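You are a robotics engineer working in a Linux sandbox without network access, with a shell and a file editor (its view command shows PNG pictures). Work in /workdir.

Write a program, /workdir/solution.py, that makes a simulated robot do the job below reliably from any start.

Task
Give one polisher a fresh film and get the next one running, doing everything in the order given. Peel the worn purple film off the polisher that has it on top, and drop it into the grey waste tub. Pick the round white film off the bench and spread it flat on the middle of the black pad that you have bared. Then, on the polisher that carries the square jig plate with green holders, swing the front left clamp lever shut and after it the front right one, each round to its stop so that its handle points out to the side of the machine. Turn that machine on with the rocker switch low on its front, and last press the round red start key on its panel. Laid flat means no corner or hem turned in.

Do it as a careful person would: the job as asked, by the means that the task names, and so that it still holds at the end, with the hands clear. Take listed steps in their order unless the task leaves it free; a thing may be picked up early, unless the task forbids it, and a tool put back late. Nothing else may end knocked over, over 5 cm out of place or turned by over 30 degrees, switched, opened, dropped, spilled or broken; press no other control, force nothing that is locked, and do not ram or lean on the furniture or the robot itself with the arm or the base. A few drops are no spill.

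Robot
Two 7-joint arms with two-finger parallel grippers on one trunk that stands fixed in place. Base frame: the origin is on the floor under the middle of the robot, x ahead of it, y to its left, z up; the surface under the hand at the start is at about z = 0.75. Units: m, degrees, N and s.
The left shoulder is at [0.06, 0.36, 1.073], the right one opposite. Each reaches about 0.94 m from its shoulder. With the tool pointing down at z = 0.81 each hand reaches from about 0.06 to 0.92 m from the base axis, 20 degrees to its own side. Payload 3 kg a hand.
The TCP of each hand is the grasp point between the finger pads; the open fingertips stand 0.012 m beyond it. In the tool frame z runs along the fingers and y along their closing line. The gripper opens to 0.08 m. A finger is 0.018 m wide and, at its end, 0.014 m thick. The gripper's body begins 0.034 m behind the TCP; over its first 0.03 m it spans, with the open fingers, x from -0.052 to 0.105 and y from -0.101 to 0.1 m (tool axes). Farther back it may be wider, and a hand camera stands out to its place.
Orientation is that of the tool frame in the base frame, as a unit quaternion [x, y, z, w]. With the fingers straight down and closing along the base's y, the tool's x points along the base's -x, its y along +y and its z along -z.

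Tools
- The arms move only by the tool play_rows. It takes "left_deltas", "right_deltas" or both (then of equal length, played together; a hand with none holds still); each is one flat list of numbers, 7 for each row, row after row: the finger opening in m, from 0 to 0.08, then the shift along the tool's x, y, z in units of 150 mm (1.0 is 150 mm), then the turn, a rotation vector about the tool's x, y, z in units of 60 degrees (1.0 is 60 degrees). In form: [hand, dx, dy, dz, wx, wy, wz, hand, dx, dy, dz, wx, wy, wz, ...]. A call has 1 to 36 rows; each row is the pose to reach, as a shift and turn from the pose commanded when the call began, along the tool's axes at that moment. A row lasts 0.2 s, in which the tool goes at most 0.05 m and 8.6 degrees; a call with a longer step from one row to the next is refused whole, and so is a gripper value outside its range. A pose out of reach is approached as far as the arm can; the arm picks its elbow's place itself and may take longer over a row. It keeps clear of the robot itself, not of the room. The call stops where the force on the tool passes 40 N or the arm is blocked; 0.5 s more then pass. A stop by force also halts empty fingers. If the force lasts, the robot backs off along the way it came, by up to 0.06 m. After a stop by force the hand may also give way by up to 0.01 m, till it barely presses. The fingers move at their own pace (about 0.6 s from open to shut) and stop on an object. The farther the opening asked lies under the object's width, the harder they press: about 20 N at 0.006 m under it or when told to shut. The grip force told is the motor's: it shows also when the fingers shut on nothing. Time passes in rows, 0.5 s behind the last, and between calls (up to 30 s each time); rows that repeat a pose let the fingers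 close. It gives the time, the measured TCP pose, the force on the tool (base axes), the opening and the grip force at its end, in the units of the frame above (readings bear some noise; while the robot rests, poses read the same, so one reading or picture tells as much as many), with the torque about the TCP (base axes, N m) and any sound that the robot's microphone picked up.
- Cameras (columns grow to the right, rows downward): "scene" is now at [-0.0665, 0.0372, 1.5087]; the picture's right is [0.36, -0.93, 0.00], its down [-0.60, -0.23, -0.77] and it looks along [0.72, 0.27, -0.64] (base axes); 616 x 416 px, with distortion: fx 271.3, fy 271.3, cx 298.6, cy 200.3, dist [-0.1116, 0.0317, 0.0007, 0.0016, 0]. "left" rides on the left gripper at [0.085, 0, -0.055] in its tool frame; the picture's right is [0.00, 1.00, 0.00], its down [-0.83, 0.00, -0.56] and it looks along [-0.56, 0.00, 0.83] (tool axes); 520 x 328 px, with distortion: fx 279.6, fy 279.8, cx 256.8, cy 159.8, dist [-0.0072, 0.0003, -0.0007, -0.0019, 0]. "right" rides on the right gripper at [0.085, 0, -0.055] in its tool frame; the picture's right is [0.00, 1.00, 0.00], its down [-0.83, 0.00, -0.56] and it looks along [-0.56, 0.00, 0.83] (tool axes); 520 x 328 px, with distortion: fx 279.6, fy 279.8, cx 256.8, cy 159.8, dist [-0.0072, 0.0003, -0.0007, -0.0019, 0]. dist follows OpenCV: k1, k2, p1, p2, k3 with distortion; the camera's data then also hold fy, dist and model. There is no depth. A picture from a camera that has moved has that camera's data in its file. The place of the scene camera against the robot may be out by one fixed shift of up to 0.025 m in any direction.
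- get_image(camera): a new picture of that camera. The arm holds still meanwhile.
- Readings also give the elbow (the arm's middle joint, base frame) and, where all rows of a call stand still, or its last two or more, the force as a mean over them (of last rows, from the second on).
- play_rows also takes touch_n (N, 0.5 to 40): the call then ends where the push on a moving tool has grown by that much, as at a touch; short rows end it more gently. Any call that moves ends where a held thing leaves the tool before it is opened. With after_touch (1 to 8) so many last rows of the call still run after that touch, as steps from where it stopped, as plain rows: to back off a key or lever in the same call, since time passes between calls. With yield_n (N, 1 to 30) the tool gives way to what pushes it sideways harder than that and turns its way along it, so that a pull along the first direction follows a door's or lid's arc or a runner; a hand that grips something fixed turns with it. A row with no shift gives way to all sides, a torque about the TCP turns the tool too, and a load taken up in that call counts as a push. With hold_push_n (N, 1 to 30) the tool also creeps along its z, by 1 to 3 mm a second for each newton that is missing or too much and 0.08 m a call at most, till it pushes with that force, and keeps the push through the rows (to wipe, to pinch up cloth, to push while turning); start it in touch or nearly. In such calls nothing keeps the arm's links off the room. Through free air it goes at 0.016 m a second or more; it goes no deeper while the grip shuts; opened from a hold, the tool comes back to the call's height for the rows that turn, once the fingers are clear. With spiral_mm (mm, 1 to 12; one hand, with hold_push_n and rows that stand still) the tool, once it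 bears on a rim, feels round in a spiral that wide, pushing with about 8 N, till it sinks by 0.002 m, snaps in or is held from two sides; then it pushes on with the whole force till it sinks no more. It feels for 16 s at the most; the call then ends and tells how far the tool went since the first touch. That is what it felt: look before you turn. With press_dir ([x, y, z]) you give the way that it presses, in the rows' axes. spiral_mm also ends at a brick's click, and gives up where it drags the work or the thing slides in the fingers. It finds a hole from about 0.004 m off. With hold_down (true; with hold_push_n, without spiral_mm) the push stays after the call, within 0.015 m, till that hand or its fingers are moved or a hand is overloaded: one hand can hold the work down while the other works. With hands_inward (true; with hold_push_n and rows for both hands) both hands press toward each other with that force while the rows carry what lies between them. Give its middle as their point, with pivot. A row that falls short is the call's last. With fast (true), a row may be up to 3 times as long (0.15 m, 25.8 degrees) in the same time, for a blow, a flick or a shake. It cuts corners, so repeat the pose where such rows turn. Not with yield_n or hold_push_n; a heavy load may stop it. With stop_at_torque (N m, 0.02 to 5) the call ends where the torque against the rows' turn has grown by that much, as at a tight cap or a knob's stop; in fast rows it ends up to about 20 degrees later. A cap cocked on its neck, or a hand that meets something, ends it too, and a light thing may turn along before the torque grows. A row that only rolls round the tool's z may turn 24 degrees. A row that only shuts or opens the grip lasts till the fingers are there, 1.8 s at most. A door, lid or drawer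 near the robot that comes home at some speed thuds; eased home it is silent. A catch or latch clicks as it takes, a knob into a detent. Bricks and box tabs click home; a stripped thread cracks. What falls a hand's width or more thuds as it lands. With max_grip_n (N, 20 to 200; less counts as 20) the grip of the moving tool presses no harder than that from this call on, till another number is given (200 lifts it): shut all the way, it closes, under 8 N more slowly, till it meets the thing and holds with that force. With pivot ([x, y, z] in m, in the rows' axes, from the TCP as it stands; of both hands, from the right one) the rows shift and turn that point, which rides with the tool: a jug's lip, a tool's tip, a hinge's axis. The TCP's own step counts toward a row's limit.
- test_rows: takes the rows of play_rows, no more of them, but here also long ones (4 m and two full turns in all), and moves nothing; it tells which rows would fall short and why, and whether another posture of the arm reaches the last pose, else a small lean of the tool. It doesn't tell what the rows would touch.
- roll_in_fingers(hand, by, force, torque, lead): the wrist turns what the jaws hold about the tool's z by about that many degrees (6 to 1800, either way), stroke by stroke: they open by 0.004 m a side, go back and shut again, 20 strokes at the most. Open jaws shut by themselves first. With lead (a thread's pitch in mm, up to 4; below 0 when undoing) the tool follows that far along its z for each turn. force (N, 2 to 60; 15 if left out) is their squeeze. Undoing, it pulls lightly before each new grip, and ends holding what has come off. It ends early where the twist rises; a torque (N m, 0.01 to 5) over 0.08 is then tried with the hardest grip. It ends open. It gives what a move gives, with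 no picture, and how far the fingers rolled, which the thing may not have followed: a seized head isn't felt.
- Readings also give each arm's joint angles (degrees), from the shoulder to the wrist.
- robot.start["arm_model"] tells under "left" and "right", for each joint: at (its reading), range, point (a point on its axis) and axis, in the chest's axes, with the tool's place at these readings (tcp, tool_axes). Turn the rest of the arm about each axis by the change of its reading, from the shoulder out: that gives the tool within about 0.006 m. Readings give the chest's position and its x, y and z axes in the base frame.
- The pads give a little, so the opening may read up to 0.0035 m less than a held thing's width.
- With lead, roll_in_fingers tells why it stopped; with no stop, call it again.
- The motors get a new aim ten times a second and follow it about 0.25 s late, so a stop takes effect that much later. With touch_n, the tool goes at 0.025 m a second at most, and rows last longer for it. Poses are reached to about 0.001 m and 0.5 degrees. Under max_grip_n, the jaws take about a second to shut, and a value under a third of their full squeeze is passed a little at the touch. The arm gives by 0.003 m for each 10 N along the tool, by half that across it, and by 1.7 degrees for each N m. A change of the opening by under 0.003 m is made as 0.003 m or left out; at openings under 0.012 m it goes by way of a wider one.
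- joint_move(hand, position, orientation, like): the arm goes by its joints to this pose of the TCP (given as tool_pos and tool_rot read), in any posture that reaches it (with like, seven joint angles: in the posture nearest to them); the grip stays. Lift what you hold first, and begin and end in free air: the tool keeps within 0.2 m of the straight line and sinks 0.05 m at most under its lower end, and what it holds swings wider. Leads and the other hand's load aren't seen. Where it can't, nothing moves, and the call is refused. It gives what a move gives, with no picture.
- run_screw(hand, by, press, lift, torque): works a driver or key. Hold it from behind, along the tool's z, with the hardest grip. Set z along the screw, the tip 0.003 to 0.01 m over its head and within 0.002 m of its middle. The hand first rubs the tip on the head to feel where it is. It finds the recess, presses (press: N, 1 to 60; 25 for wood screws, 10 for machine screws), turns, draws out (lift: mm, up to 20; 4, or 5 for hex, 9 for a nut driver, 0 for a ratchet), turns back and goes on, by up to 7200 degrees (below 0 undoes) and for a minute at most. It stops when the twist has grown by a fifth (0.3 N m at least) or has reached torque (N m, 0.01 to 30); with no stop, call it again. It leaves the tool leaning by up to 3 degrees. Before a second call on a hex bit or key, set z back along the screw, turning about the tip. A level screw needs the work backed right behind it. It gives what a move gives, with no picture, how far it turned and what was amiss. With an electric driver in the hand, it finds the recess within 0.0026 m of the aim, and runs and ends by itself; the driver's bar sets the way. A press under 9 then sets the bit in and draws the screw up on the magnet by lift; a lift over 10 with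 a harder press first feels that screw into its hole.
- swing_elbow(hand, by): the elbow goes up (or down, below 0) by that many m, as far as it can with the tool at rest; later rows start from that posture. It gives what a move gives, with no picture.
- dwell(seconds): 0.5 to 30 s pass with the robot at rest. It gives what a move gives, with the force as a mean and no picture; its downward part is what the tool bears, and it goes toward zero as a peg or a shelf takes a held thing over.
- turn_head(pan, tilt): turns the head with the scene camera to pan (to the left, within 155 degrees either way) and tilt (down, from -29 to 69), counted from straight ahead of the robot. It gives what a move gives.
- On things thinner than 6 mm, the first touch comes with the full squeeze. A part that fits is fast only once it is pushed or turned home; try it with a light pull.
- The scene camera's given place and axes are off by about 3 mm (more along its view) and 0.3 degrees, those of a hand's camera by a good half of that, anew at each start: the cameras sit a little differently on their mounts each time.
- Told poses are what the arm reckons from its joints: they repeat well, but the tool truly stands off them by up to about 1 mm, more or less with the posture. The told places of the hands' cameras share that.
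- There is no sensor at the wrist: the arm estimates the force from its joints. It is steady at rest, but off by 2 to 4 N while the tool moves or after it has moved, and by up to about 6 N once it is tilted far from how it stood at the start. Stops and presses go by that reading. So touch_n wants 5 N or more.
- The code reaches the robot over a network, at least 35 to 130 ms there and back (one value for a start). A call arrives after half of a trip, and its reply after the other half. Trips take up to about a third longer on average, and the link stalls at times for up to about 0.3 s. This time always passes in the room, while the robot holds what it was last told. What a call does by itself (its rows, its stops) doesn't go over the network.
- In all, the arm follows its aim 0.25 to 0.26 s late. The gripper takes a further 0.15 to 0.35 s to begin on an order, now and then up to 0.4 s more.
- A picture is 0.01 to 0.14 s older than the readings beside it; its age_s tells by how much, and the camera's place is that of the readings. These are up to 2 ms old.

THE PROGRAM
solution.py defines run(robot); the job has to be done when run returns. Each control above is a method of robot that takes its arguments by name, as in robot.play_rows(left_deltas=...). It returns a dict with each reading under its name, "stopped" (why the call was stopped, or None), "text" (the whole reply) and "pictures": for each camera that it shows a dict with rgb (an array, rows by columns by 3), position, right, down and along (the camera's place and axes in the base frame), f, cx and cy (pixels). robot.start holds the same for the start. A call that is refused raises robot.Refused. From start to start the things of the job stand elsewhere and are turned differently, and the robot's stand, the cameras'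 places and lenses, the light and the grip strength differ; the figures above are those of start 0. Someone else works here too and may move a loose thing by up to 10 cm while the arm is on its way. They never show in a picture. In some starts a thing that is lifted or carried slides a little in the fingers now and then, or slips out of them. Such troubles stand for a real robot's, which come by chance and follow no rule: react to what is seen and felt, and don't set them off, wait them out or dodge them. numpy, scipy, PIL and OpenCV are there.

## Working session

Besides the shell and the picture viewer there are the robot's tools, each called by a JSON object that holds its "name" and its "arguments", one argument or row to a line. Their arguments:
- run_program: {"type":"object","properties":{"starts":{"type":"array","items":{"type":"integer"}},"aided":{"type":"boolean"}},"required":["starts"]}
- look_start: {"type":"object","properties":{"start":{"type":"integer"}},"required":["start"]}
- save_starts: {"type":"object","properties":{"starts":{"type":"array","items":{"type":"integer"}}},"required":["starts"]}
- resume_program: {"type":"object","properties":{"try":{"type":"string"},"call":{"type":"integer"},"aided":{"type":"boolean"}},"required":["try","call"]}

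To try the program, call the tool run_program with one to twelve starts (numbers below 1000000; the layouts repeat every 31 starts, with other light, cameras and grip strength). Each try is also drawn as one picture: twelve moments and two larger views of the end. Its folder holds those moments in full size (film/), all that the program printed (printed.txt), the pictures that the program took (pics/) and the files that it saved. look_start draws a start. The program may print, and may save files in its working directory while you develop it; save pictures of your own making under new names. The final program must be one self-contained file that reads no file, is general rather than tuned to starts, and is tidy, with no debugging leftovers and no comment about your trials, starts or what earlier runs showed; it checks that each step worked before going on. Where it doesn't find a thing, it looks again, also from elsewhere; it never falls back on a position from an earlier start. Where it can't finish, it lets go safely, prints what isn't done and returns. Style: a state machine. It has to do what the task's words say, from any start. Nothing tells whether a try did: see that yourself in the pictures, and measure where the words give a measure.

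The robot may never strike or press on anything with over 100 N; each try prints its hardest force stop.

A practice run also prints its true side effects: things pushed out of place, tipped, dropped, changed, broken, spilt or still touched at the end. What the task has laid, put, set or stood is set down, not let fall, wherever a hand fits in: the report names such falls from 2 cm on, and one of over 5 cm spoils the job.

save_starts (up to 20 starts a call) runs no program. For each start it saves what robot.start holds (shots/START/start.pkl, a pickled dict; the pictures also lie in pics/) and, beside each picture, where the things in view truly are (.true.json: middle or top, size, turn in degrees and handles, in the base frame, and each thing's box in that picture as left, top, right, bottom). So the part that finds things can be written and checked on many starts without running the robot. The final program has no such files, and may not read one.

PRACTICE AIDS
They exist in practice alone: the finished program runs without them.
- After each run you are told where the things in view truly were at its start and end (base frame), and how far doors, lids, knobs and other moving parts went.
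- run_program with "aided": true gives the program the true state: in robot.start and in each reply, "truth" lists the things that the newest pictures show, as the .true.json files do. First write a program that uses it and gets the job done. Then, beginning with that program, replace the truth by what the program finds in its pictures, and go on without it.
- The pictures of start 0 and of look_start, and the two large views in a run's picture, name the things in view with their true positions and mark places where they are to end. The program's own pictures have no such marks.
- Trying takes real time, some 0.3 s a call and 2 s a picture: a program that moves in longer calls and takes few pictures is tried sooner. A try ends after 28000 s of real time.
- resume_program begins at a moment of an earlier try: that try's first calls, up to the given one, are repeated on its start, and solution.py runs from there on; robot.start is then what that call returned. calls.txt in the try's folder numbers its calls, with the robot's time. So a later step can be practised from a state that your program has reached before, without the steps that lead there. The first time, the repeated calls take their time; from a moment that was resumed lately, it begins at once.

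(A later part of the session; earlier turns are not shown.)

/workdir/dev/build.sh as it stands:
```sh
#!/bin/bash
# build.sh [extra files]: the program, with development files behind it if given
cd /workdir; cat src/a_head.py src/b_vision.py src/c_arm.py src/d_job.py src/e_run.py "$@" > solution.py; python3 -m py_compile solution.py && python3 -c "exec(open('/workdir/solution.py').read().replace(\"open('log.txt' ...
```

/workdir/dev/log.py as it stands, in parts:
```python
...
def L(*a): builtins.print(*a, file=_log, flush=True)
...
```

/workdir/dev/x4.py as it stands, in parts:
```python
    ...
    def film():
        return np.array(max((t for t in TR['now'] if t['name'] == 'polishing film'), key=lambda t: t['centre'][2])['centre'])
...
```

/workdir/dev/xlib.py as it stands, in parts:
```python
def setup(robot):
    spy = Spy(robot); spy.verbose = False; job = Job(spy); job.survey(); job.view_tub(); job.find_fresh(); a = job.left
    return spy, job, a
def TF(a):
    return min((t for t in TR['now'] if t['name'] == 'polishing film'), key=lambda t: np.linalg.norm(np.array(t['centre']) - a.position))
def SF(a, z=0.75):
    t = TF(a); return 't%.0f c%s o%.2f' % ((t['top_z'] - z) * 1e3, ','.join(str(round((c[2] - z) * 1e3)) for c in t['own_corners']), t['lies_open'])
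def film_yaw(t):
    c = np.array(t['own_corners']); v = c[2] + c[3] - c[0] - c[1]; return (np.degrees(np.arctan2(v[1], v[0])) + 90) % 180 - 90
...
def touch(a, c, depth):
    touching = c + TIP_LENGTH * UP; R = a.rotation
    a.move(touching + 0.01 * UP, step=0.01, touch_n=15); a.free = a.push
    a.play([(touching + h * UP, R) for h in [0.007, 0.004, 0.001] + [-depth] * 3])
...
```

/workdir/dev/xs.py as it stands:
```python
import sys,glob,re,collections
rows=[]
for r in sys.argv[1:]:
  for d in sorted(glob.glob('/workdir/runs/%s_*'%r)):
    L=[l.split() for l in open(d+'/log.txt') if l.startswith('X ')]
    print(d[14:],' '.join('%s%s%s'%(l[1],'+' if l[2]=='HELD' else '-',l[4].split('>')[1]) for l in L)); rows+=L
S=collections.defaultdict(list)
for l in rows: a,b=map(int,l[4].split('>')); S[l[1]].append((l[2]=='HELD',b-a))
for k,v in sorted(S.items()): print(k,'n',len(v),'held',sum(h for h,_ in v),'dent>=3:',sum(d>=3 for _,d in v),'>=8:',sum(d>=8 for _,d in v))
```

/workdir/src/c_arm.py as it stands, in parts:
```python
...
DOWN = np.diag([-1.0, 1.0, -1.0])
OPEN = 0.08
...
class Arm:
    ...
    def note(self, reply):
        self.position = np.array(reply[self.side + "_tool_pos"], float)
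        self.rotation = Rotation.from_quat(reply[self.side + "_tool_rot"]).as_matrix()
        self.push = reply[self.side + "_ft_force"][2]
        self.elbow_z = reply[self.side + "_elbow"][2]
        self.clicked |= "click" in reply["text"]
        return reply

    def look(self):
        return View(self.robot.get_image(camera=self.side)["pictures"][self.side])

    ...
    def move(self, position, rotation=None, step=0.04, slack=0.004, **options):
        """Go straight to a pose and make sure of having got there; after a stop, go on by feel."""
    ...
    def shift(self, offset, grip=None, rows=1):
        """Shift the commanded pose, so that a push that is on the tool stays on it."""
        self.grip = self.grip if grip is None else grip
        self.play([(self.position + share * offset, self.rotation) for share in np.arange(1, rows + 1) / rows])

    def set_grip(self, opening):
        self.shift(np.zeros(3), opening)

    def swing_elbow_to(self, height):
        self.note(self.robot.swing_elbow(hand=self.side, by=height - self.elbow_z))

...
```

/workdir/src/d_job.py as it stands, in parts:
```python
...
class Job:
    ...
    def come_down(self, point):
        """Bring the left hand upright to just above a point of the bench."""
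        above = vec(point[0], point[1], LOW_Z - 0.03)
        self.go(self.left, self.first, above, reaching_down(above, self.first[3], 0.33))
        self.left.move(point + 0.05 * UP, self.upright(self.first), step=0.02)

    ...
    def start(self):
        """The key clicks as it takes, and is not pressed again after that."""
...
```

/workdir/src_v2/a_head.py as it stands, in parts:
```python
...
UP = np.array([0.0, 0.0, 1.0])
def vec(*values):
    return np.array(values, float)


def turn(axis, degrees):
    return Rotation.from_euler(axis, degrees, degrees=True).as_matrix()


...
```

```bash
cd /workdir; python3 dev/xs.py 031; for s in 62 64 69; do grep '^X' runs/031_start$s/log.txt | cut -c3-260; done; grep -h '^X.*LOST' runs/031_start67/log.txt runs/031_start74/log.txt | cut -c3-260
```

```text
031_start62 F-0 B+5 C+6 E+9
031_start64 B+2 C+2 E+2 F-2 B+2 C-7
031_start67 E-0 F-0 B+3 C+3 E+3 F-3 B+3 C+3 E-3 F-3 B+3 C+3 E+3 F-3 B+3 C+3 E+4 F-3 B+4 C+4
031_start69 E-0 F-0 B+0 C-6 E+6 F-6 B+6 C+7
031_start74 E-0 F+4 B+4 C+5 E+4 F-4 B+4 C+3 E+4 F+6 B+6 C+3 E+6 F+6 B+6 C+6 E+6 F+5 B+4 C+5
031_start84 
B n 15 held 15 dent>=3: 2 >=8: 0
C n 15 held 13 dent>=3: 2 >=8: 0
E n 14 held 10 dent>=3: 2 >=8: 0
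F n 14 held 4 dent>=3: 1 >=8: 0
F LOST dent 0>0 off [0 0] | 2N y-0 t0 c0,0,0,0 o1.00 | 2N y1 t9 c0,0,0,0 o1.00 | -1N y8 t0 c0,0,0,0 o1.00 | 1N y9 t7 c0,0,0,0 o1.00 | -2N y10 t0 c0,0,0,0 o1.00 | -2N y10 t0 c0,0,0,0 o1.00 | H t0 c0,0,0,0 o1.00 | E t0 c0,0,0,0 o1.00
B HELD dent 0>5 off [0 1] | 2N y-1 t0 c0,0,0,0 o1.00 | 2N y-1 t19 c11,0,5,0 o1.00 | 3N y-2 t28 c15,0,12,0 o0.87 | -2N y6 t36 c4,0,7,0 o0.90 | -2N y7 t42 c3,0,14,0 o0.81 | -2N y6 t63 c3,19,37,18 o0.71 | H t60 c2,12,35,15 o0.73 | E t5 c0,2,0,0 o1.00
C HELD dent 5>6 off [3 1] | 4N y-1 t5 c0,1,0,0 o1.00 | 4N y0 t25 c0,1,0,0 o0.87 | 2N y-1 t37 c1,0,0,0 o0.61 | -0N y0 t56 c22,19,18,20 o0.54 | H t57 c22,21,20,19 o0.54 | E t6 c0,2,0,0 o1.00
E HELD dent 6>9 off [ 1 -1] | 3N y1 t6 c0,1,0,0 o1.00 | 4N y1 t23 c0,0,0,0 o0.90 | 0N y1 t37 c0,0,4,0 o0.78 | -0N y4 t46 c0,0,14,1 o0.67 | -1N y1 t79 c0,3,43,42 o0.59 | H t74 c0,2,36,37 o0.65 | E t9 c0,2,0,0 o1.00
B HELD dent 0>2 off [1 0] | 2N y0 t0 c0,0,0,0 o1.00 | 2N y-1 t14 c0,0,0,0 o1.00 | 2N y-1 t22 c0,1,0,1 o0.89 | -1N y0 t29 c0,0,0,0 o0.79 | -2N y-1 t36 c0,0,0,0 o0.64 | -2N y-2 t57 c19,12,26,19 o0.55 | H t52 c19,10,23,14 o0.57 | E t2 c0,0,2,0 o1.00
C HELD dent 2>2 off [1 0] | 3N y0 t1 c0,0,1,0 o1.00 | 4N y-1 t25 c0,0,0,1 o0.87 | 0N y-1 t37 c0,0,0,0 o0.61 | -0N y-1 t57 c20,22,20,17 o0.51 | H t59 c23,22,20,16 o0.46 | E t2 c1,0,2,0 o1.00
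E HELD dent 2>2 off [-1  0] | 0N y0 t1 c1,0,1,0 o1.00 | 2N y0 t20 c0,0,0,0 o0.95 | -1N y-1 t31 c0,0,1,0 o0.78 | -1N y-1 t39 c1,0,1,0 o0.61 | -3N y0 t60 c31,19,22,9 o0.51 | H t57 c28,16,22,10 o0.52 | E t2 c0,0,0,0 o1.00
F LOST dent 2>2 off [3 0] | -0N y-0 t2 c0,0,0,0 o1.00 | -0N y6 t2 c0,0,0,0 o1.00 | -0N y12 t2 c0,0,0,0 o1.00 | -0N y17 t2 c0,0,0,0 o1.00 | -2N y17 t2 c0,0,0,0 o1.00 | -2N y17 t2 c0,0,0,0 o1.00 | H t2 c0,0,0,0 o1.00 | E t2 c0,0,0,0 o1.00
B HELD dent 2>2 off [-1  0] | 6N y-0 t2 c0,0,0,0 o1.00 | 7N y1 t15 c0,0,0,0 o1.00 | 4N y1 t22 c0,1,0,1 o0.89 | 0N y1 t33 c0,0,0,0 o0.75 | -0N y2 t42 c2,1,0,0 o0.62 | -1N y-0 t58 c28,19,20,10 o0.52 | H t55 c25,16,18,9 o0.57 | E t2 c0,0,0,0 o1.00
C LOST dent 2>7 off [ 0 -2] | 6N y2 t2 c0,0,0,0 o1.00 | 7N y3 t29 c16,0,16,0 o0.88 | 1N y-13 t7 c0,1,2,2 o1.00 | -1N y-13 t7 c0,1,2,2 o1.00 | H t7 c0,1,2,2 o1.00 | E t7 c0,1,2,2 o1.00
E LOST dent 0>0 off [2 0] | 5N y-0 t0 c0,0,0,0 o1.00 | 3N y-0 t15 c0,0,0,0 o0.99 | -1N y-0 t0 c0,0,0,0 o1.00 | -1N y-0 t0 c0,0,0,0 o1.00 | -1N y-0 t0 c0,0,0,0 o1.00 | H t0 c0,0,0,0 o1.00 | E t0 c0,0,0,0 o1.00
F LOST dent 0>0 off [-1 -1] | -1N y1 t0 c0,0,0,0 o1.00 | -2N y1 t0 c0,0,0,0 o1.00 | -1N y1 t0 c0,0,0,0 o1.00 | -2N y1 t0 c0,0,0,0 o1.00 | -2N y1 t0 c0,0,0,0 o1.00 | -1N y1 t0 c0,0,0,0 o1.00 | H t0 c0,0,0,0 o1.00 | E t0 c0,0,0,0 o1.00
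B HELD dent 0>0 off [3 2] | 2N y-2 t0 c0,0,0,0 o1.00 | 2N y-3 t14 c0,0,0,0 o1.00 | 2N y-4 t22 c0,1,0,0 o0.94 | -1N y-4 t27 c0,0,0,0 o0.84 | -2N y-2 t35 c3,0,0,1 o0.66 | -2N y-2 t56 c25,16,12,22 o0.51 | H t61 c25,24,16,16 o0.45 | E t0 c0,0,0,0 o1.00
C LOST dent 0>6 off [0 1] | 5N y-1 t0 c0,0,0,0 o1.00 | 7N y-3 t27 c12,0,11,0 o0.87 | -0N y10 t6 c0,2,1,0 o1.00 | 0N y10 t6 c0,2,1,0 o1.00 | H t6 c0,2,1,0 o1.00 | E t6 c0,2,1,0 o1.00
E HELD dent 6>6 off [0 1] | 4N y-1 t5 c0,1,0,0 o1.00 | 4N y-1 t23 c1,0,0,0 o0.92 | 0N y-1 t38 c0,0,2,0 o0.80 | -1N y1 t44 c0,0,5,0 o0.65 | -0N y2 t61 c16,15,30,22 o0.59 | H t61 c9,9,32,19 o0.61 | E t6 c0,2,1,0 o1.00
F LOST dent 6>6 off [0 0] | 1N y0 t6 c0,2,0,0 o1.00 | 1N y5 t6 c0,2,0,0 o1.00 | 1N y11 t5 c0,2,0,0 o1.00 | 1N y14 t5 c0,2,0,0 o1.00 | 1N y14 t6 c0,2,1,0 o1.00 | -0N y14 t6 c0,2,1,0 o1.00 | H t6 c0,2,1,0 o1.00 | E t6 c0,2,1,0 o1.00
B HELD dent 6>6 off [1 1] | 5N y-1 t5 c0,1,0,0 o1.00 | 7N y-1 t20 c0,0,0,0 o0.98 | 4N y-1 t26 c0,0,0,0 o0.86 | 0N y-2 t37 c1,0,1,0 o0.74 | -1N y1 t42 c0,0,4,0 o0.64 | -1N y2 t57 c19,20,27,19 o0.59 | H t65 c2,1,39,16 o0.66 | E t6 c0,4,1,0 o1.00
C HELD dent 6>7 off [0 0] | 4N y-0 t5 c0,0,0,0 o1.00 | 1N y-0 t27 c0,0,0,0 o0.85 | -2N y1 t41 c0,0,3,0 o0.65 | -3N y2 t55 c14,16,25,21 o0.61 | H t67 c2,1,41,20 o0.68 | E t7 c0,5,1,0 o1.00
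E LOST dent 0>0 off [ 3 -1] | 2N y1 t0 c0,0,0,0 o1.00 | 4N y2 t24 c0,1,4,0 o0.96 | -0N y-0 t0 c0,0,0,0 o1.00 | -1N y-0 t0 c0,0,0,0 o1.00 | -2N y-0 t0 c0,0,0,0 o1.00 | H t0 c0,0,0,0 o1.00 | E t0 c0,0,0,0 o1.00
F LOST dent 0>0 off [1 2] | 0N y-2 t0 c0,0,0,0 o1.00 | -0N y-2 t0 c0,0,0,0 o1.00 | -0N y-2 t0 c0,0,0,0 o1.00 | -0N y-2 t0 c0,0,0,0 o1.00 | -1N y-2 t0 c0,0,0,0 o1.00 | -2N y-2 t0 c0,0,0,0 o1.00 | H t0 c0,0,0,0 o1.00 | E t0 c0,0,0,0 o1.00
F LOST dent 3>3 off [ 1 -1] | 0N y1 t3 c0,0,0,0 o1.00 | -0N y-5 t3 c0,0,0,0 o1.00 | -0N y-10 t3 c0,0,0,0 o1.00 | -0N y-12 t3 c0,0,0,0 o1.00 | -1N y-12 t3 c0,0,0,0 o1.00 | -2N y-12 t3 c0,0,0,0 o1.00 | H t3 c0,0,0,0 o1.00 | E t3 c0,0,0,0 o1.00
E LOST dent 3>3 off [1 2] | 1N y-2 t3 c0,0,0,0 o1.00 | 2N y-4 t21 c0,0,0,0 o0.99 | -2N y-5 t3 c0,0,0,0 o1.00 | -2N y-5 t3 c0,0,0,0 o1.00 | 0N y-5 t3 c0,0,0,0 o1.00 | H t3 c0,0,0,0 o1.00 | E t3 c0,0,0,0 o1.00
F LOST dent 3>3 off [-1 -2] | 1N y2 t3 c0,0,1,0 o1.00 | -1N y-1 t3 c0,0,1,0 o1.00 | 3N y1 t17 c0,0,0,1 o0.97 | 0N y2 t3 c0,0,1,0 o1.00 | -1N y2 t3 c0,0,0,0 o1.00 | -1N y2 t3 c0,0,0,0 o1.00 | H t3 c0,0,0,0 o1.00 | E t3 c0,0,0,0 o1.00
F LOST dent 3>3 off [-2  0] | 0N y0 t3 c0,0,0,0 o1.00 | -0N y0 t3 c0,0,0,0 o1.00 | 0N y0 t3 c0,0,0,0 o1.00 | 0N y0 t3 c0,0,1,0 o1.00 | -0N y0 t3 c0,0,0,0 o1.00 | -1N y0 t3 c0,0,0,0 o1.00 | H t3 c0,0,0,0 o1.00 | E t3 c0,0,0,0 o1.00
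F LOST dent 4>3 off [0 1] | -1N y-1 t3 c0,0,0,0 o1.00 | -1N y-7 t3 c0,0,0,0 o1.00 | -1N y-12 t3 c0,0,0,0 o1.00 | -1N y-15 t3 c0,0,0,0 o1.00 | -0N y-15 t3 c0,0,0,0 o1.00 | -2N y-15 t3 c0,0,0,0 o1.00 | H t3 c0,0,0,0 o1.00 | E t3 c0,0,0,0 o1.00
E LOST dent 0>0 off [0 0] | 3N y0 t0 c0,0,0,0 o1.00 | 4N y-4 t0 c0,0,0,0 o1.00 | -0N y-4 t0 c0,0,0,0 o1.00 | -0N y-4 t0 c0,0,0,0 o1.00 | -1N y-4 t0 c0,0,0,0 o1.00 | H t0 c0,0,0,0 o1.00 | E t0 c0,0,0,0 o1.00
F LOST dent 4>4 off [-1  1] | 4N y-1 t3 c2,0,0,1 o1.00 | 2N y-7 t4 c2,1,1,1 o1.00 | 3N y-12 t4 c2,1,2,1 o1.00 | 3N y-14 t14 c10,0,0,0 o1.00 | -0N y-21 t4 c3,1,2,2 o1.00 | 0N y-21 t4 c3,1,2,2 o1.00 | H t4 c3,1,2,2 o1.00 | E t4 c3,1,2,2 o1.00
```

```bash
cd /workdir && cat > dev/x11.py <<'EOF'
def run(robot):
    spy, job, a = setup(robot)
    home = job.film.copy(); job.come_down(home); a.look(); rng = np.random.default_rng(int(abs(spy.start['left_tool_pos'][1]) * 1e4) + int(home[0] * 1e6))
    a.move(home + 0.033 * UP); a.swing_elbow_to(1.12); names = ['B0', 'Bp', 'Bs', 'Bn', 'Bps']; k0 = rng.integers(5)
    for n in range(45):
        name = names[(k0 + n) % 5]; t = TF(a); before = t['top_z'] - 0.75
        if before > 0.009: break
        if np.linalg.norm((np.array(t['centre']) - home)[:2]) > 0.02:
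            c = np.array(t['centre']); c[2] = 0.75; a.grip = 0.06; a.move(c + 0.025 * UP); touch(a, c, 0.001); a.shift(home - c, rows=8); a.shift(0.01 * UP, rows=2); t = TF(a)
        off = vec(0.001, 0, 0) + rng.normal(size=3) * vec(0.0012, 0.001, 0); c = np.array(t['centre']) + off; c[2] = 0.75
        yaw = film_yaw(t) + {'Bp': 12, 'Bps': 12, 'Bn': -12}.get(name, 0)
        if abs(yaw) > 22: continue
        R = turn('z', yaw) @ DOWN; a.grip = OPEN; a.move(c + 0.024 * UP, R, step=0.02); touch(a, c, 0.001); F = a.push - a.free; notes = []
        for lo, hi in ((80, 68), (68, 56)):
            if name.endswith('s'):
                a.note(spy.play_rows(left_deltas=[v for g in range(lo - 4, hi - 1, -4) for v in (g / 1000, 0, 0, 0, 0, 0, 0)])); a.grip = hi / 1000
            else: a.set_grip(hi / 1000)
            notes.append(SF(a))
        t = TF(a); twist = max(p[2] for p in t['own_corners']) - 0.75; arch = t['top_z'] - 0.75
        a.set_grip(0.068); a.shift(0.01 * UP, OPEN, rows=2); a.look()
        L('X', name, 'HELD' if twist < 0.005 and arch > 0.017 else 'LOST', 'dent %.0f>%.0f' % (before * 1e3, (TF(a)['top_z'] - 0.75) * 1e3), 'F%.0f' % F, 'off', (off[:2] * 1e3).round().astype(int), '|', ' | '.join(notes), '| E', SF(a))
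EOF
dev/build.sh dev/log.py dev/xlib.py dev/x11.py
```

```text
built
```

{"name": "run_program", "arguments": {
  "starts": [63,66,70,71,90],
  "aided": true
}}

```text
start 63: the program ran to its end; ended at 510 s after 374 calls; force stops 0; side effects: none; picture: runs/032_start63/film.png
truly, at the start (base frame, m): polishing film middle [0.762, 0.469, 1.019], its own corners [[0.717, 0.514, 1.019], [0.717, 0.424, 1.019], [0.807, 0.424, 1.019], [0.807, 0.514, 1.019]], 100% lying open; waste water tub middle [0.455, 0.167, 0.8], turned -83.0 degrees; polishing film middle [0.49, 0.45, 0.75], its own corners [[0.445, 0.495, 0.75], [0.445, 0.405, 0.75], [0.535, 0.405, 0.75], [0.535, 0.495, 0.75]], 100% lying open; first polisher pad seat top [0.762, 0.469, 1.019], turned -90.0 degrees; front left clamp lever middle [0.658, 0.064, 1.043], turned to 115.0 degrees (shut 0.0, open 115.0); front right clamp lever middle [0.652, -0.112, 1.043], turned to 115.0 degrees (shut 0.0, open 115.0); mains switch middle [0.589, -0.102, 0.785], turned to -12.0 degrees (shut -12.0, open 12.0); start key middle [0.609, -0.075, 0.87], slid to -0.0 (shut 0.0, open 0.001); front right clamp lever middle [0.647, 0.374, 1.043], turned to 112.0 degrees (shut 0.0, open 115.0); front left clamp lever middle [0.651, 0.551, 1.043], turned to 115.0 degrees (shut 0.0, open 115.0); rubber polishing pad middle [0.762, 0.469, 1.016], turned -90.0 degrees; platen middle [0.762, 0.469, 1.008], turned to -0.0 degrees (shut 0.0, open 360.0); back right clamp lever middle [0.863, 0.376, 1.043], turned to 115.0 degrees (shut 0.0, open 115.0); start key middle [0.604, 0.412, 0.87], slid to -0.0 (shut 0.0, open 0.001); green-holder polishing jig middle [0.761, -0.022, 1.029], turned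 -91.0 degrees; clear key middle [0.604, 0.434, 0.87], slid to -0.0 (shut 0.0, open 0.001)
truly, at the end (base frame, m): polishing film middle [0.762, 0.469, 1.019], its own corners [[0.717, 0.514, 1.019], [0.717, 0.424, 1.019], [0.807, 0.424, 1.019], [0.807, 0.514, 1.019]], 100% lying open; polishing film middle [0.481, 0.458, 0.751], its own corners [[0.439, 0.505, 0.75], [0.434, 0.416, 0.751], [0.523, 0.411, 0.75], [0.528, 0.5, 0.75]], 100% lying open; first polisher pad seat top [0.762, 0.469, 1.019], turned -90.0 degrees; front left clamp lever middle [0.658, 0.064, 1.043], turned to 115.0 degrees (shut 0.0, open 115.0); front right clamp lever middle [0.652, -0.112, 1.043], turned to 115.0 degrees (shut 0.0, open 115.0); mains switch middle [0.589, -0.102, 0.785], turned to -12.0 degrees (shut -12.0, open 12.0); start key middle [0.609, -0.075, 0.87], slid to -0.0 (shut 0.0, open 0.001); mains switch middle [0.584, 0.384, 0.785], turned to 12.0 degrees (shut -12.0, open 12.0); first fibre polisher middle [0.73, 0.466, 0.912], turned -90.0 degrees; front right clamp lever middle [0.647, 0.374, 1.043], turned to 112.0 degrees (shut 0.0, open 115.0); front left clamp lever middle [0.651, 0.551, 1.043], turned to 115.0 degrees (shut 0.0, open 115.0); platen middle [0.762, 0.469, 1.008], turned to -0.0 degrees (shut 0.0, open 360.0); rubber polishing pad middle [0.762, 0.469, 1.016], turned -90.0 degrees; fibre connector middle [0.481, 0.85, 0.866], turned -177.0 degrees; clear plastic tub middle [0.795, 0.195, 0.787], turned -93.0 degrees; cable tail middle [0.66, 0.823, 0.838]
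truly, parts that move: front left clamp lever turns from 0 (shut) to 115 (open) degrees: 115 at the start, 115 to 115 on the way, 115 at the end; front right clamp lever turns from 0 (shut) to 115 (open) degrees: 115 at the start, 115 to 115 on the way, 115 at the end; mains switch turns from -12 (shut) to 12 (open) degrees: -12 at the start, -12 to -12 on the way, -12 at the end; start key slides from 0 (shut) to 1 (open) mm: -0 at the start, -0 to -0 on the way, -0 at the end; front right clamp lever turns from 0 (shut) to 115 (open) degrees: 112 at the start, 112 to 112 on the way, 112 at the end; front left clamp lever turns from 0 (shut) to 115 (open) degrees: 115 at the start, 115 to 115 on the way, 115 at the end; platen turns from 0 (shut) to 360 (open) degrees: -0 at the start, -0 to -0 on the way, -0 at the end; back right clamp lever turns from 0 (shut) to 115 (open) degrees: 115 at the start, 115 to 115 on the way, 115 at the end

start 66: the program ran to its end; ended at 549 s after 386 calls; force stops 0; side effects: none; picture: runs/032_start66/film.png
truly, at the start (base frame, m): polishing film middle [0.712, 0.419, 1.019], its own corners [[0.667, 0.464, 1.019], [0.667, 0.374, 1.019], [0.757, 0.374, 1.019], [0.757, 0.464, 1.019]], 100% lying open; waste water tub middle [0.403, 0.146, 0.8], turned -88.0 degrees; polishing film middle [0.44, 0.4, 0.75], its own corners [[0.395, 0.445, 0.75], [0.395, 0.355, 0.75], [0.485, 0.355, 0.75], [0.485, 0.445, 0.75]], 100% lying open; first polisher pad seat top [0.712, 0.419, 1.019], turned -90.0 degrees; front left clamp lever middle [0.608, 0.014, 1.043], turned to 115.0 degrees (shut 0.0, open 115.0); front right clamp lever middle [0.602, -0.162, 1.043], turned to 115.0 degrees (shut 0.0,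 open 115.0); mains switch middle [0.539, -0.152, 0.785], turned to -12.0 degrees (shut -12.0, open 12.0); start key middle [0.559, -0.125, 0.87], slid to -0.0 (shut 0.0, open 0.001); front right clamp lever middle [0.597, 0.324, 1.043], turned to 112.0 degrees (shut 0.0, open 115.0); front left clamp lever middle [0.601, 0.501, 1.043], turned to 115.0 degrees (shut 0.0, open 115.0); rubber polishing pad middle [0.712, 0.419, 1.016], turned -90.0 degrees; platen middle [0.712, 0.419, 1.008], turned to -0.0 degrees (shut 0.0, open 360.0); back right clamp lever middle [0.813, 0.325, 1.043], turned to 115.0 degrees (shut 0.0, open 115.0); green-holder polishing jig middle [0.711, -0.073, 1.029], turned -91.0 degrees; back right clamp lever middle [0.801, -0.181, 1.043], turned to 0.0 degrees (shut 0.0, open 115.0); platen middle [0.718, -0.07, 1.008], turned to 0.0 degrees (shut 0.0, open 360.0)
truly, at the end (base frame, m): polishing film middle [0.712, 0.419, 1.019], its own corners [[0.667, 0.464, 1.019], [0.667, 0.374, 1.019], [0.757, 0.374, 1.019], [0.757, 0.464, 1.019]], 100% lying open; polishing film middle [0.442, 0.393, 0.751], its own corners [[0.391, 0.431, 0.75], [0.404, 0.342, 0.75], [0.493, 0.356, 0.75], [0.48, 0.444, 0.75]], 100% lying open; first polisher pad seat top [0.712, 0.419, 1.019], turned -90.0 degrees; front left clamp lever middle [0.608, 0.014, 1.043], turned to 115.0 degrees (shut 0.0, open 115.0); front right clamp lever middle [0.602, -0.162, 1.043], turned to 115.0 degrees (shut 0.0, open 115.0); mains switch middle [0.539, -0.152, 0.785], turned to -12.0 degrees (shut -12.0, open 12.0); start key middle [0.559, -0.125, 0.87], slid to -0.0 (shut 0.0, open 0.001); first fibre polisher middle [0.68, 0.416, 0.912], turned -90.0 degrees; front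 left clamp lever middle [0.601, 0.501, 1.043], turned to 115.0 degrees (shut 0.0, open 115.0); platen middle [0.712, 0.419, 1.008], turned to -0.0 degrees (shut 0.0, open 360.0); rubber polishing pad middle [0.712, 0.419, 1.016], turned -90.0 degrees; fibre connector middle [0.431, 0.8, 0.866], turned -177.0 degrees; fibre connector middle [0.704, 0.706, 0.839], turned -119.0 degrees; cable tail middle [0.61, 0.773, 0.838]; bottle cap middle [0.66, -0.505, 0.902], turned -70.0 degrees; fibre connector middle [0.518, 0.789, 0.93], turned -151.0 degrees
truly, parts that move: front left clamp lever turns from 0 (shut) to 115 (open) degrees: 115 at the start, 115 to 115 on the way, 115 at the end; front right clamp lever turns from 0 (shut) to 115 (open) degrees: 115 at the start, 115 to 115 on the way, 115 at the end; mains switch turns from -12 (shut) to 12 (open) degrees: -12 at the start, -12 to -12 on the way, -12 at the end; start key slides from 0 (shut) to 1 (open) mm: -0 at the start, -0 to -0 on the way, -0 at the end; front right clamp lever turns from 0 (shut) to 115 (open) degrees: 112 at the start, 112 to 112 on the way, 112 at the end; front left clamp lever turns from 0 (shut) to 115 (open) degrees: 115 at the start, 115 to 115 on the way, 115 at the end; platen turns from 0 (shut) to 360 (open) degrees: -0 at the start, -0 to -0 on the way, -0 at the end; back right clamp lever turns from 0 (shut) to 115 (open) degrees: 115 at the start, 115 to 115 on the way, 115 at the end

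start 70: the program ran to its end; ended at 143 s after 116 calls; force stops 0; side effects: none; picture: runs/032_start70/film.png
truly, at the start (base frame, m): polishing film middle [0.612, 0.419, 1.019], its own corners [[0.567, 0.464, 1.019], [0.567, 0.374, 1.019], [0.657, 0.374, 1.019], [0.657, 0.464, 1.019]], 100% lying open; waste water tub middle [0.325, 0.145, 0.8], turned 77.0 degrees; polishing film middle [0.34, 0.4, 0.75], its own corners [[0.295, 0.445, 0.75], [0.295, 0.355, 0.75], [0.385, 0.355, 0.75], [0.385, 0.445, 0.75]], 100% lying open; first polisher pad seat top [0.612, 0.419, 1.019], turned -90.0 degrees; front left clamp lever middle [0.508, 0.014, 1.043], turned to 115.0 degrees (shut 0.0, open 115.0); front right clamp lever middle [0.502, -0.162, 1.043], turned to 115.0 degrees (shut 0.0, open 115.0); mains switch middle [0.439, -0.152, 0.785], turned to -12.0 degrees (shut -12.0, open 12.0); start key middle [0.459, -0.125, 0.87], slid to -0.0 (shut 0.0, open 0.001); front right clamp lever middle [0.497, 0.324, 1.043], turned to 112.0 degrees (shut 0.0, open 115.0); back right clamp lever middle [0.713, 0.326, 1.043], turned to 115.0 degrees (shut 0.0, open 115.0); rubber polishing pad middle [0.612, 0.419, 1.016], turned -90.0 degrees; green-holder polishing jig middle [0.611, -0.072, 1.029], turned -91.0 degrees; platen middle [0.612, 0.419, 1.008], turned to -0.0 degrees (shut 0.0, open 360.0); front left clamp lever middle [0.501, 0.501, 1.043], turned to 115.0 degrees (shut 0.0, open 115.0); back right clamp lever middle [0.701, -0.181, 1.043], turned to 0.0 degrees (shut 0.0, open 115.0); back left clamp lever middle [0.708, 0.034, 1.043], turned to 0.0 degrees (shut 0.0, open 115.0)
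truly, at the end (base frame, m): polishing film middle [0.612, 0.419, 1.019], its own corners [[0.567, 0.464, 1.019], [0.567, 0.374, 1.019], [0.657, 0.374, 1.019], [0.657, 0.464, 1.019]], 100% lying open; polishing film middle [0.338, 0.386, 0.752], its own corners [[0.3, 0.436, 0.759], [0.289, 0.347, 0.756], [0.378, 0.337, 0.753], [0.388, 0.426, 0.75]], 100% lying open; first polisher pad seat top [0.612, 0.419, 1.019], turned -90.0 degrees; front left clamp lever middle [0.508, 0.014, 1.043], turned to 115.0 degrees (shut 0.0, open 115.0); front right clamp lever middle [0.502, -0.162, 1.043], turned to 115.0 degrees (shut 0.0, open 115.0); mains switch middle [0.439, -0.152, 0.785], turned to -12.0 degrees (shut -12.0, open 12.0); start key middle [0.459, -0.125, 0.87], slid to -0.0 (shut 0.0, open 0.001); first fibre polisher middle [0.58, 0.416, 0.912], turned -90.0 degrees; water bottle middle [0.463, 0.117, 0.828], turned -70.0 degrees; front right clamp lever middle [0.497, 0.324, 1.043], turned to 112.0 degrees (shut 0.0, open 115.0); bottle cap middle [0.463, 0.117, 0.902], turned -70.0 degrees; front left clamp lever middle [0.501, 0.501, 1.043], turned to 115.0 degrees (shut 0.0, open 115.0); platen middle [0.612, 0.419, 1.008], turned to -0.0 degrees (shut 0.0, open 360.0); rubber polishing pad middle [0.612, 0.419, 1.016], turned -90.0 degrees; rubber polishing pad middle [0.647, 0.197, 0.815], turned -93.0 degrees; rubber polishing pad middle [0.647, 0.191, 0.815], turned -93.0 degrees
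truly, parts that move: front left clamp lever turns from 0 (shut) to 115 (open) degrees: 115 at the start, 115 to 115 on the way, 115 at the end; front right clamp lever turns from 0 (shut) to 115 (open) degrees: 115 at the start, 115 to 115 on the way, 115 at the end; mains switch turns from -12 (shut) to 12 (open) degrees: -12 at the start, -12 to -12 on the way, -12 at the end; start key slides from 0 (shut) to 1 (open) mm: -0 at the start, -0 to -0 on the way, -0 at the end; front right clamp lever turns from 0 (shut) to 115 (open) degrees: 112 at the start, 112 to 112 on the way, 112 at the end; back right clamp lever turns from 0 (shut) to 115 (open) degrees: 115 at the start, 115 to 115 on the way, 115 at the end; platen turns from 0 (shut) to 360 (open) degrees: -0 at the start, -0 to -0 on the way, -0 at the end; front left clamp lever turns from 0 (shut) to 115 (open) degrees: 115 at the start, 115 to 115 on the way, 115 at the end

start 71: the program ran to its end; ended at 69 s after 55 calls; force stops 0; side effects: none; picture: runs/032_start71/film.png
truly, at the start (base frame, m): polishing film middle [0.712, 0.469, 1.019], its own corners [[0.667, 0.514, 1.019], [0.667, 0.424, 1.019], [0.757, 0.424, 1.019], [0.757, 0.514, 1.019]], 100% lying open; waste water tub middle [0.421, 0.17, 0.8], turned -6.0 degrees; polishing film middle [0.44, 0.45, 0.75], its own corners [[0.395, 0.495, 0.75], [0.395, 0.405, 0.75], [0.485, 0.405, 0.75], [0.485, 0.495, 0.75]], 100% lying open; first polisher pad seat top [0.712, 0.469, 1.019], turned -90.0 degrees; front left clamp lever middle [0.608, 0.064, 1.043], turned to 115.0 degrees (shut 0.0, open 115.0); front right clamp lever middle [0.602, -0.112, 1.043], turned to 115.0 degrees (shut 0.0, open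 115.0); mains switch middle [0.539, -0.102, 0.785], turned to -12.0 degrees (shut -12.0, open 12.0); start key middle [0.559, -0.075, 0.87], slid to -0.0 (shut 0.0, open 0.001); front right clamp lever middle [0.597, 0.374, 1.043], turned to 112.0 degrees (shut 0.0, open 115.0); front left clamp lever middle [0.601, 0.551, 1.043], turned to 115.0 degrees (shut 0.0, open 115.0); green-holder polishing jig middle [0.711, -0.022, 1.029], turned -91.0 degrees; rubber polishing pad middle [0.712, 0.469, 1.016], turned -90.0 degrees; platen middle [0.712, 0.469, 1.008], turned to -0.0 degrees (shut 0.0, open 360.0); back right clamp lever middle [0.813, 0.376, 1.043], turned to 115.0 degrees (shut 0.0, open 115.0); back right clamp lever middle [0.801, -0.131, 1.043], turned to 0.0 degrees (shut 0.0, open 115.0); clear key middle [0.559, -0.053, 0.87], slid to -0.0 (shut 0.0, open 0.001)
truly, at the end (base frame, m): polishing film middle [0.712, 0.469, 1.019], its own corners [[0.667, 0.514, 1.019], [0.667, 0.424, 1.019], [0.757, 0.424, 1.019], [0.757, 0.514, 1.019]], 100% lying open; waste water tub middle [0.421, 0.17, 0.8], turned -6.0 degrees; polishing film middle [0.443, 0.45, 0.754], its own corners [[0.397, 0.494, 0.753], [0.399, 0.405, 0.758], [0.488, 0.406, 0.756], [0.487, 0.496, 0.754]], 100% lying open; first polisher pad seat top [0.712, 0.469, 1.019], turned -90.0 degrees; front left clamp lever middle [0.608, 0.064, 1.043], turned to 115.0 degrees (shut 0.0, open 115.0); front right clamp lever middle [0.602, -0.112, 1.043], turned to 115.0 degrees (shut 0.0, open 115.0); mains switch middle [0.539, -0.102, 0.785], turned to -12.0 degrees (shut -12.0, open 12.0); start key middle [0.559, -0.075, 0.87], slid to -0.0 (shut 0.0, open 0.001); first fibre polisher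 middle [0.68, 0.466, 0.912], turned -90.0 degrees; front right clamp lever middle [0.597, 0.374, 1.043], turned to 112.0 degrees (shut 0.0, open 115.0); front left clamp lever middle [0.601, 0.551, 1.043], turned to 115.0 degrees (shut 0.0, open 115.0); platen middle [0.712, 0.469, 1.008], turned to -0.0 degrees (shut 0.0, open 360.0); rubber polishing pad middle [0.712, 0.469, 1.016], turned -90.0 degrees; fibre connector middle [0.431, 0.85, 0.866], turned -177.0 degrees; fibre connector middle [0.704, 0.756, 0.839], turned -119.0 degrees; cable tail middle [0.61, 0.823, 0.838]
truly, parts that move: front left clamp lever turns from 0 (shut) to 115 (open) degrees: 115 at the start, 115 to 115 on the way, 115 at the end; front right clamp lever turns from 0 (shut) to 115 (open) degrees: 115 at the start, 115 to 115 on the way, 115 at the end; mains switch turns from -12 (shut) to 12 (open) degrees: -12 at the start, -12 to -12 on the way, -12 at the end; start key slides from 0 (shut) to 1 (open) mm: -0 at the start, -0 to -0 on the way, -0 at the end; front right clamp lever turns from 0 (shut) to 115 (open) degrees: 112 at the start, 112 to 112 on the way, 112 at the end; front left clamp lever turns from 0 (shut) to 115 (open) degrees: 115 at the start, 115 to 115 on the way, 115 at the end; platen turns from 0 (shut) to 360 (open) degrees: -0 at the start, -0 to -0 on the way, -0 at the end; back right clamp lever turns from 0 (shut) to 115 (open) degrees: 115 at the start, 115 to 115 on the way, 115 at the end

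start 90: the program ran to its end; ended at 28 s after 22 calls; force stops 0; side effects: none; picture: runs/032_start90/film.png
truly, at the start (base frame, m): polishing film middle [0.812, 0.419, 1.019], its own corners [[0.767, 0.464, 1.019], [0.767, 0.374, 1.019], [0.857, 0.374, 1.019], [0.857, 0.464, 1.019]], 100% lying open; waste water tub middle [0.506, 0.198, 0.8], turned -92.0 degrees; polishing film middle [0.54, 0.4, 0.75], its own corners [[0.495, 0.445, 0.75], [0.495, 0.355, 0.75], [0.585, 0.355, 0.75], [0.585, 0.445, 0.75]], 100% lying open; first polisher pad seat top [0.812, 0.419, 1.019], turned -90.0 degrees; front left clamp lever middle [0.708, 0.014, 1.043], turned to 115.0 degrees (shut 0.0, open 115.0); front right clamp lever middle [0.702, -0.162, 1.043], turned to 115.0 degrees (shut 0.0, open 115.0); mains switch middle [0.639, -0.152, 0.785], turned to -12.0 degrees (shut -12.0, open 12.0); start key middle [0.659, -0.125, 0.87], slid to -0.0 (shut 0.0, open 0.001); front right clamp lever middle [0.697, 0.324, 1.043], turned to 112.0 degrees (shut 0.0, open 115.0); front left clamp lever middle [0.701, 0.501, 1.043], turned to 115.0 degrees (shut 0.0, open 115.0); rubber polishing pad middle [0.812, 0.419, 1.016], turned -90.0 degrees; platen middle [0.812, 0.419, 1.008], turned to -0.0 degrees (shut 0.0, open 360.0); green-holder polishing jig middle [0.811, -0.073, 1.029], turned -91.0 degrees
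truly, at the end (base frame, m): polishing film middle [0.812, 0.419, 1.019], its own corners [[0.767, 0.464, 1.019], [0.767, 0.374, 1.019], [0.857, 0.374, 1.019], [0.857, 0.464, 1.019]], 100% lying open; waste water tub middle [0.506, 0.198, 0.8], turned -92.0 degrees; polishing film middle [0.541, 0.397, 0.754], its own corners [[0.496, 0.442, 0.753], [0.497, 0.352, 0.757], [0.586, 0.353, 0.757], [0.585, 0.442, 0.755]], 100% lying open; first polisher pad seat top [0.812, 0.419, 1.019], turned -90.0 degrees; front left clamp lever middle [0.708, 0.014, 1.043], turned to 115.0 degrees (shut 0.0, open 115.0); front right clamp lever middle [0.702, -0.162, 1.043], turned to 115.0 degrees (shut 0.0, open 115.0); mains switch middle [0.639, -0.152, 0.785], turned to -12.0 degrees (shut -12.0, open 12.0); start key middle [0.659, -0.125, 0.87], slid to -0.0 (shut 0.0, open 0.001); start key middle [0.654, 0.361, 0.87], slid to -0.0 (shut 0.0, open 0.001); masking tape roll middle [0.694, 0.223, 0.76], turned -60.0 degrees; first fibre polisher middle [0.78, 0.416, 0.912], turned -90.0 degrees; water bottle middle [0.663, 0.117, 0.828], turned -70.0 degrees; front right clamp lever middle [0.697, 0.324, 1.043], turned to 112.0 degrees (shut 0.0, open 115.0); front left clamp lever middle [0.701, 0.501, 1.043], turned to 115.0 degrees (shut 0.0, open 115.0); bottle cap middle [0.663, 0.117, 0.902], turned -70.0 degrees; platen middle [0.812, 0.419, 1.008], turned to -0.0 degrees (shut 0.0, open 360.0)
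truly, parts that move: front left clamp lever turns from 0 (shut) to 115 (open) degrees: 115 at the start, 115 to 115 on the way, 115 at the end; front right clamp lever turns from 0 (shut) to 115 (open) degrees: 115 at the start, 115 to 115 on the way, 115 at the end; mains switch turns from -12 (shut) to 12 (open) degrees: -12 at the start, -12 to -12 on the way, -12 at the end; start key slides from 0 (shut) to 1 (open) mm: -0 at the start, -0 to -0 on the way, -0 at the end; front right clamp lever turns from 0 (shut) to 115 (open) degrees: 112 at the start, 112 to 112 on the way, 112 at the end; front left clamp lever turns from 0 (shut) to 115 (open) degrees: 115 at the start, 115 to 115 on the way, 115 at the end; platen turns from 0 (shut) to 360 (open) degrees: -0 at the start, -0 to -0 on the way, -0 at the end; down key slides from 0 (shut) to 1 (open) mm: -0 at the start, -0 to -0 on the way, -0 at the end
```

```bash
cd /workdir; python3 dev/xs.py 032; for s in 70 71 90; do grep '^X' runs/032_start$s/log.txt | cut -c3-200; done; grep -h '^X.*LOST' runs/032_start63/log.txt runs/032_start66/log.txt | cut -c3-200; for s in 63 66; do grep '^X' runs/032_start$s/log.txt | awk '{printf "%s ", $6}'; echo; done
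```

```text
032_start63 Bps+2 B0-4 Bp+2 Bs+5 Bn+2 Bps-2 B0-2 Bp-3 Bs+3 Bn-2 Bps+2 B0+3 Bp+3 Bs+2 Bn-2 Bps+3 B0+2 Bp+2 Bs+2 Bn+2 Bps+2 B0+2 Bp+2 Bs+2 Bn+3 Bps+4 B0+4 Bp+4 Bs+3 Bn+4 Bps+3 B0+4 Bp+4 Bs+3 Bn+5 Bps+4 B0+5 Bp-4 Bs+3 Bn-6 Bps+6 B0+3 Bp+5 Bs+5 Bn+3
032_start66 Bp+3 Bs-3 Bn-3 Bps-3 B0+3 Bp+3 Bs+4 Bn-4 Bps-4 B0+6 Bp-4 Bs+4 Bn-4 Bps-4 B0-3 Bp-3 Bs+3 Bn-3 Bps-3 B0-3 Bp-3 Bs+3 Bn-3 Bps+3 B0+4 Bp-3 Bs-3 Bn-3 Bps+4 B0+3 Bp-5 Bs-3 Bn+3 B0+4 Bs+3 Bn+3 B0+5 Bp+4 Bs+4 Bn-4 Bps-4 B0+4
032_start70 Bps+0 B0-3 Bp+6 Bs+6 Bn+6 Bps-7 B0-7 Bp-7 Bs-8 Bn-8 Bps-8 B0-9
032_start71 Bs+0 Bn+0 Bps+0 B0+1 Bp-12
032_start90 Bp+12
B0 n 22 held 15 dent>=3: 1 >=8: 0
Bn n 21 held 10 dent>=3: 1 >=8: 0
Bp n 21 held 12 dent>=3: 4 >=8: 2
Bps n 20 held 12 dent>=3: 0 >=8: 0
Bs n 21 held 17 dent>=3: 1 >=8: 0
Bps HELD dent 0>0 F3 off [1 0] | t17 c0,0,0,0 o0.96 | t24 c0,0,0,0 o0.84 | E t0 c0,0,0,0 o1.00
B0 LOST dent 0>3 F3 off [1 0] | t19 c1,0,0,0 o1.00 | t28 c11,1,0,0 o0.90 | E t3 c0,0,1,0 o1.00
Bp HELD dent 3>6 F4 off [ 2 -1] | t19 c0,1,0,0 o0.97 | t25 c0,0,0,0 o0.84 | E t6 c1,6,3,0 o1.00
Bs HELD dent 6>6 F2 off [-1 -1] | t19 c0,0,0,0 o0.97 | t26 c0,0,0,1 o0.85 | E t6 c1,6,4,0 o1.00
Bn HELD dent 6>6 F4 off [2 1] | t19 c0,0,2,0 o0.97 | t25 c1,1,2,1 o0.85 | E t6 c1,6,4,0 o1.00
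Bps LOST dent 6>7 F4 off [0 0] | t27 c16,15,0,0 o0.93 | t35 c9,21,0,0 o0.82 | E t7 c7,6,3,0 o1.00
B0 LOST dent 7>7 F3 off [0 1] | t22 c20,8,0,0 o1.00 | t35 c12,13,0,0 o0.90 | E t7 c7,6,3,0 o1.00
Bp LOST dent 7>7 F3 off [1 0] | t24 c13,13,0,0 o0.97 | t37 c9,19,0,2 o0.82 | E t7 c7,6,3,0 o1.00
Bs LOST dent 7>8 F5 off [ 1 -1] | t12 c11,7,0,0 o1.00 | t29 c26,7,0,0 o0.91 | E t8 c8,6,3,0 o1.00
Bn LOST dent 8>8 F2 off [1 2] | t6 c6,5,3,0 o1.00 | t22 c19,1,0,0 o0.99 | E t8 c8,6,3,0 o1.00
Bps LOST dent 8>8 F2 off [3 0] | t25 c16,15,0,0 o0.94 | t40 c8,20,0,0 o0.78 | E t8 c8,6,3,0 o1.00
B0 LOST dent 8>9 F7 off [1 1] | t27 c24,6,0,0 o0.94 | t30 c24,6,0,0 o0.87 | E t9 c9,6,3,0 o1.00
Bs HELD dent 0>0 F4 off [ 1 -1] | t19 c0,0,0,0 o0.97 | t25 c0,0,0,1 o0.87 | E t0 c0,0,0,0 o1.00
Bn HELD dent 0>0 F2 off [ 1 -1] | t15 c0,0,0,0 o1.00 | t22 c0,3,0,2 o0.88 | E t0 c0,0,0,0 o1.00
Bps HELD dent 0>0 F4 off [2 1] | t16 c0,0,0,0 o0.99 | t24 c0,0,0,0 o0.88 | E t0 c0,0,0,0 o1.00
B0 HELD dent 0>1 F4 off [-1  1] | t17 c0,0,0,0 o1.00 | t23 c0,0,0,1 o0.88 | E t1 c1,0,0,0 o1.00
Bp LOST dent 1>12 F2 off [3 2] | t24 c0,14,1,1 o0.99 | t36 c0,29,0,3 o0.81 | E t12 c3,8,6,4 o1.00
Bp HELD dent 0>12 F1 off [1 0] | t19 c0,0,0,0 o0.95 | t25 c0,1,0,2 o0.86 | E t12 c3,7,7,5 o1.00
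B0 LOST dent 2>4 F2 off [0 1] | t4 c0,1,1,3 o1.00 | t3 c0,1,2,0 o1.00 | E t4 c1,0,1,3 o1.00
Bps LOST dent 2>2 F4 off [0 1] | t21 c0,0,16,0 o0.97 | t28 c0,0,15,0 o0.87 | E t2 c0,0,2,0 o1.00
B0 LOST dent 2>2 F5 off [0 1] | t19 c0,0,15,0 o0.98 | t25 c0,0,15,0 o0.85 | E t2 c1,0,2,0 o1.00
Bp LOST dent 2>3 F1 off [1 1] | t22 c0,0,16,0 o0.98 | t30 c1,0,15,0 o0.89 | E t3 c2,0,3,0 o1.00
Bn LOST dent 3>2 F2 off [ 4 -1] | t22 c0,3,13,0 o0.99 | t28 c0,6,16,1 o0.86 | E t2 c2,0,0,2 o1.00
Bn LOST dent 2>2 F2 off [2 1] | t26 c15,0,0,0 o0.98 | t27 c12,0,0,0 o0.86 | E t2 c1,0,2,0 o1.00
Bp LOST dent 5>4 F0 off [ 1 -1] | t20 c0,0,4,0 o1.00 | t28 c0,0,7,1 o0.90 | E t4 c3,1,4,2 o1.00
Bn LOST dent 3>6 F3 off [0 0] | t23 c14,1,0,0 o1.00 | t30 c16,1,0,0 o0.88 | E t6 c1,1,6,3 o1.00
Bs LOST dent 3>3 F5 off [0 0] | t25 c10,3,12,0 o0.95 | t30 c13,3,16,0 o0.84 | E t3 c1,0,1,1 o1.00
Bn LOST dent 3>3 F2 off [0 1] | t3 c1,0,2,0 o1.00 | t14 c1,0,0,1 o1.00 | E t3 c1,0,1,1 o1.00
Bps LOST dent 3>3 F4 off [1 1] | t23 c0,3,0,0 o0.98 | t35 c0,10,0,0 o0.82 | E t3 c0,0,1,2 o1.00
Bn LOST dent 4>4 F5 off [1 1] | t22 c1,0,5,1 o0.97 | t31 c3,1,8,1 o0.82 | E t4 c0,0,1,2 o1.00
Bps LOST dent 4>4 F4 off [0 0] | t22 c0,2,0,0 o0.96 | t34 c0,12,0,0 o0.84 | E t4 c0,0,1,2 o1.00
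Bp LOST dent 6>4 F5 off [ 1 -1] | t25 c0,9,0,0 o0.94 | t35 c0,13,0,0 o0.81 | E t4 c0,0,2,2 o1.00
Bn LOST dent 4>4 F4 off [-1  0] | t19 c1,0,11,0 o0.98 | t28 c3,2,12,0 o0.85 | E t4 c0,0,2,2 o1.00
Bps LOST dent 4>4 F6 off [ 0 -1] | t26 c0,7,0,0 o0.95 | t35 c0,13,0,0 o0.84 | E t4 c0,0,1,2 o1.00
B0 LOST dent 4>3 F6 off [1 0] | t10 c0,0,0,0 o1.00 | t4 c0,0,1,1 o1.00 | E t3 c0,1,1,1 o1.00
Bp LOST dent 3>3 F3 off [-1  1] | t10 c0,0,0,0 o1.00 | t4 c0,0,1,2 o1.00 | E t3 c0,1,1,1 o1.00
Bn LOST dent 3>3 F4 off [0 0] | t3 c0,1,1,1 o1.00 | t3 c0,1,1,1 o1.00 | E t3 c0,1,1,1 o1.00
Bps LOST dent 3>3 F4 off [0 1] | t24 c0,5,0,0 o0.94 | t33 c0,12,0,0 o0.83 | E t3 c0,1,0,1 o1.00
B0 LOST dent 3>3 F2 off [ 2 -2] | t23 c0,0,2,1 o0.94 | t32 c0,1,5,1 o0.81 | E t3 c0,1,0,1 o1.00
Bp LOST dent 3>3 F4 off [-1  0] | t20 c0,2,0,0 o0.97 | t34 c0,12,0,0 o0.83 | E t3 c0,1,0,1 o1.00
Bn LOST dent 3>3 F3 off [-2  0] | t12 c0,0,3,0 o1.00 | t20 c0,5,0,1 o0.97 | E t3 c0,1,0,1 o1.00
Bp LOST dent 4>3 F4 off [1 0] | t23 c0,8,0,0 o0.95 | t34 c0,13,0,0 o0.82 | E t3 c0,1,2,1 o1.00
Bs LOST dent 3>3 F5 off [1 0] | t2 c0,0,2,0 o1.00 | t12 c0,0,2,0 o1.00 | E t3 c0,1,3,1 o1.00
Bn LOST dent 3>3 F7 off [0 0] | t20 c0,0,2,1 o0.98 | t30 c0,1,7,2 o0.83 | E t3 c0,1,0,0 o1.00
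Bp LOST dent 3>5 F4 off [2 1] | t22 c0,2,0,0 o0.94 | t33 c0,6,0,0 o0.82 | E t5 c0,0,5,0 o1.00
Bs LOST dent 5>3 F4 off [ 2 -1] | t3 c0,0,3,0 o1.00 | t3 c0,1,1,0 o1.00 | E t3 c0,1,0,0 o1.00
Bn LOST dent 4>4 F5 off [-1  0] | t11 c1,0,2,0 o1.00 | t23 c0,5,4,2 o0.90 | E t4 c0,0,1,0 o1.00
Bps LOST dent 4>4 F3 off [2 0] | t2 c0,0,0,1 o1.00 | t11 c0,0,0,0 o1.00 | E t4 c0,0,1,0 o1.00
F5 F2 F4 F2 F2 F4 F5 F1 F5 F2 F4 F3 F2 F3 F2 F2 F1 F2 F3 F4 F4 F6 F4 F3 F5 F6 F3 F4 F5 F4 F3 F3 F2 F4 F4 F4 F2 F0 F2 F3 F5 F2 F7 F4 F3 
F5 F5 F2 F4 F6 F4 F5 F5 F4 F7 F5 F4 F4 F6 F6 F3 F5 F4 F4 F2 F4 F6 F3 F6 F4 F4 F5 F7 F4 F6 F4 F4 F3 F4 F5 F6 F4 F5 F4 F5 F3 F5 
```

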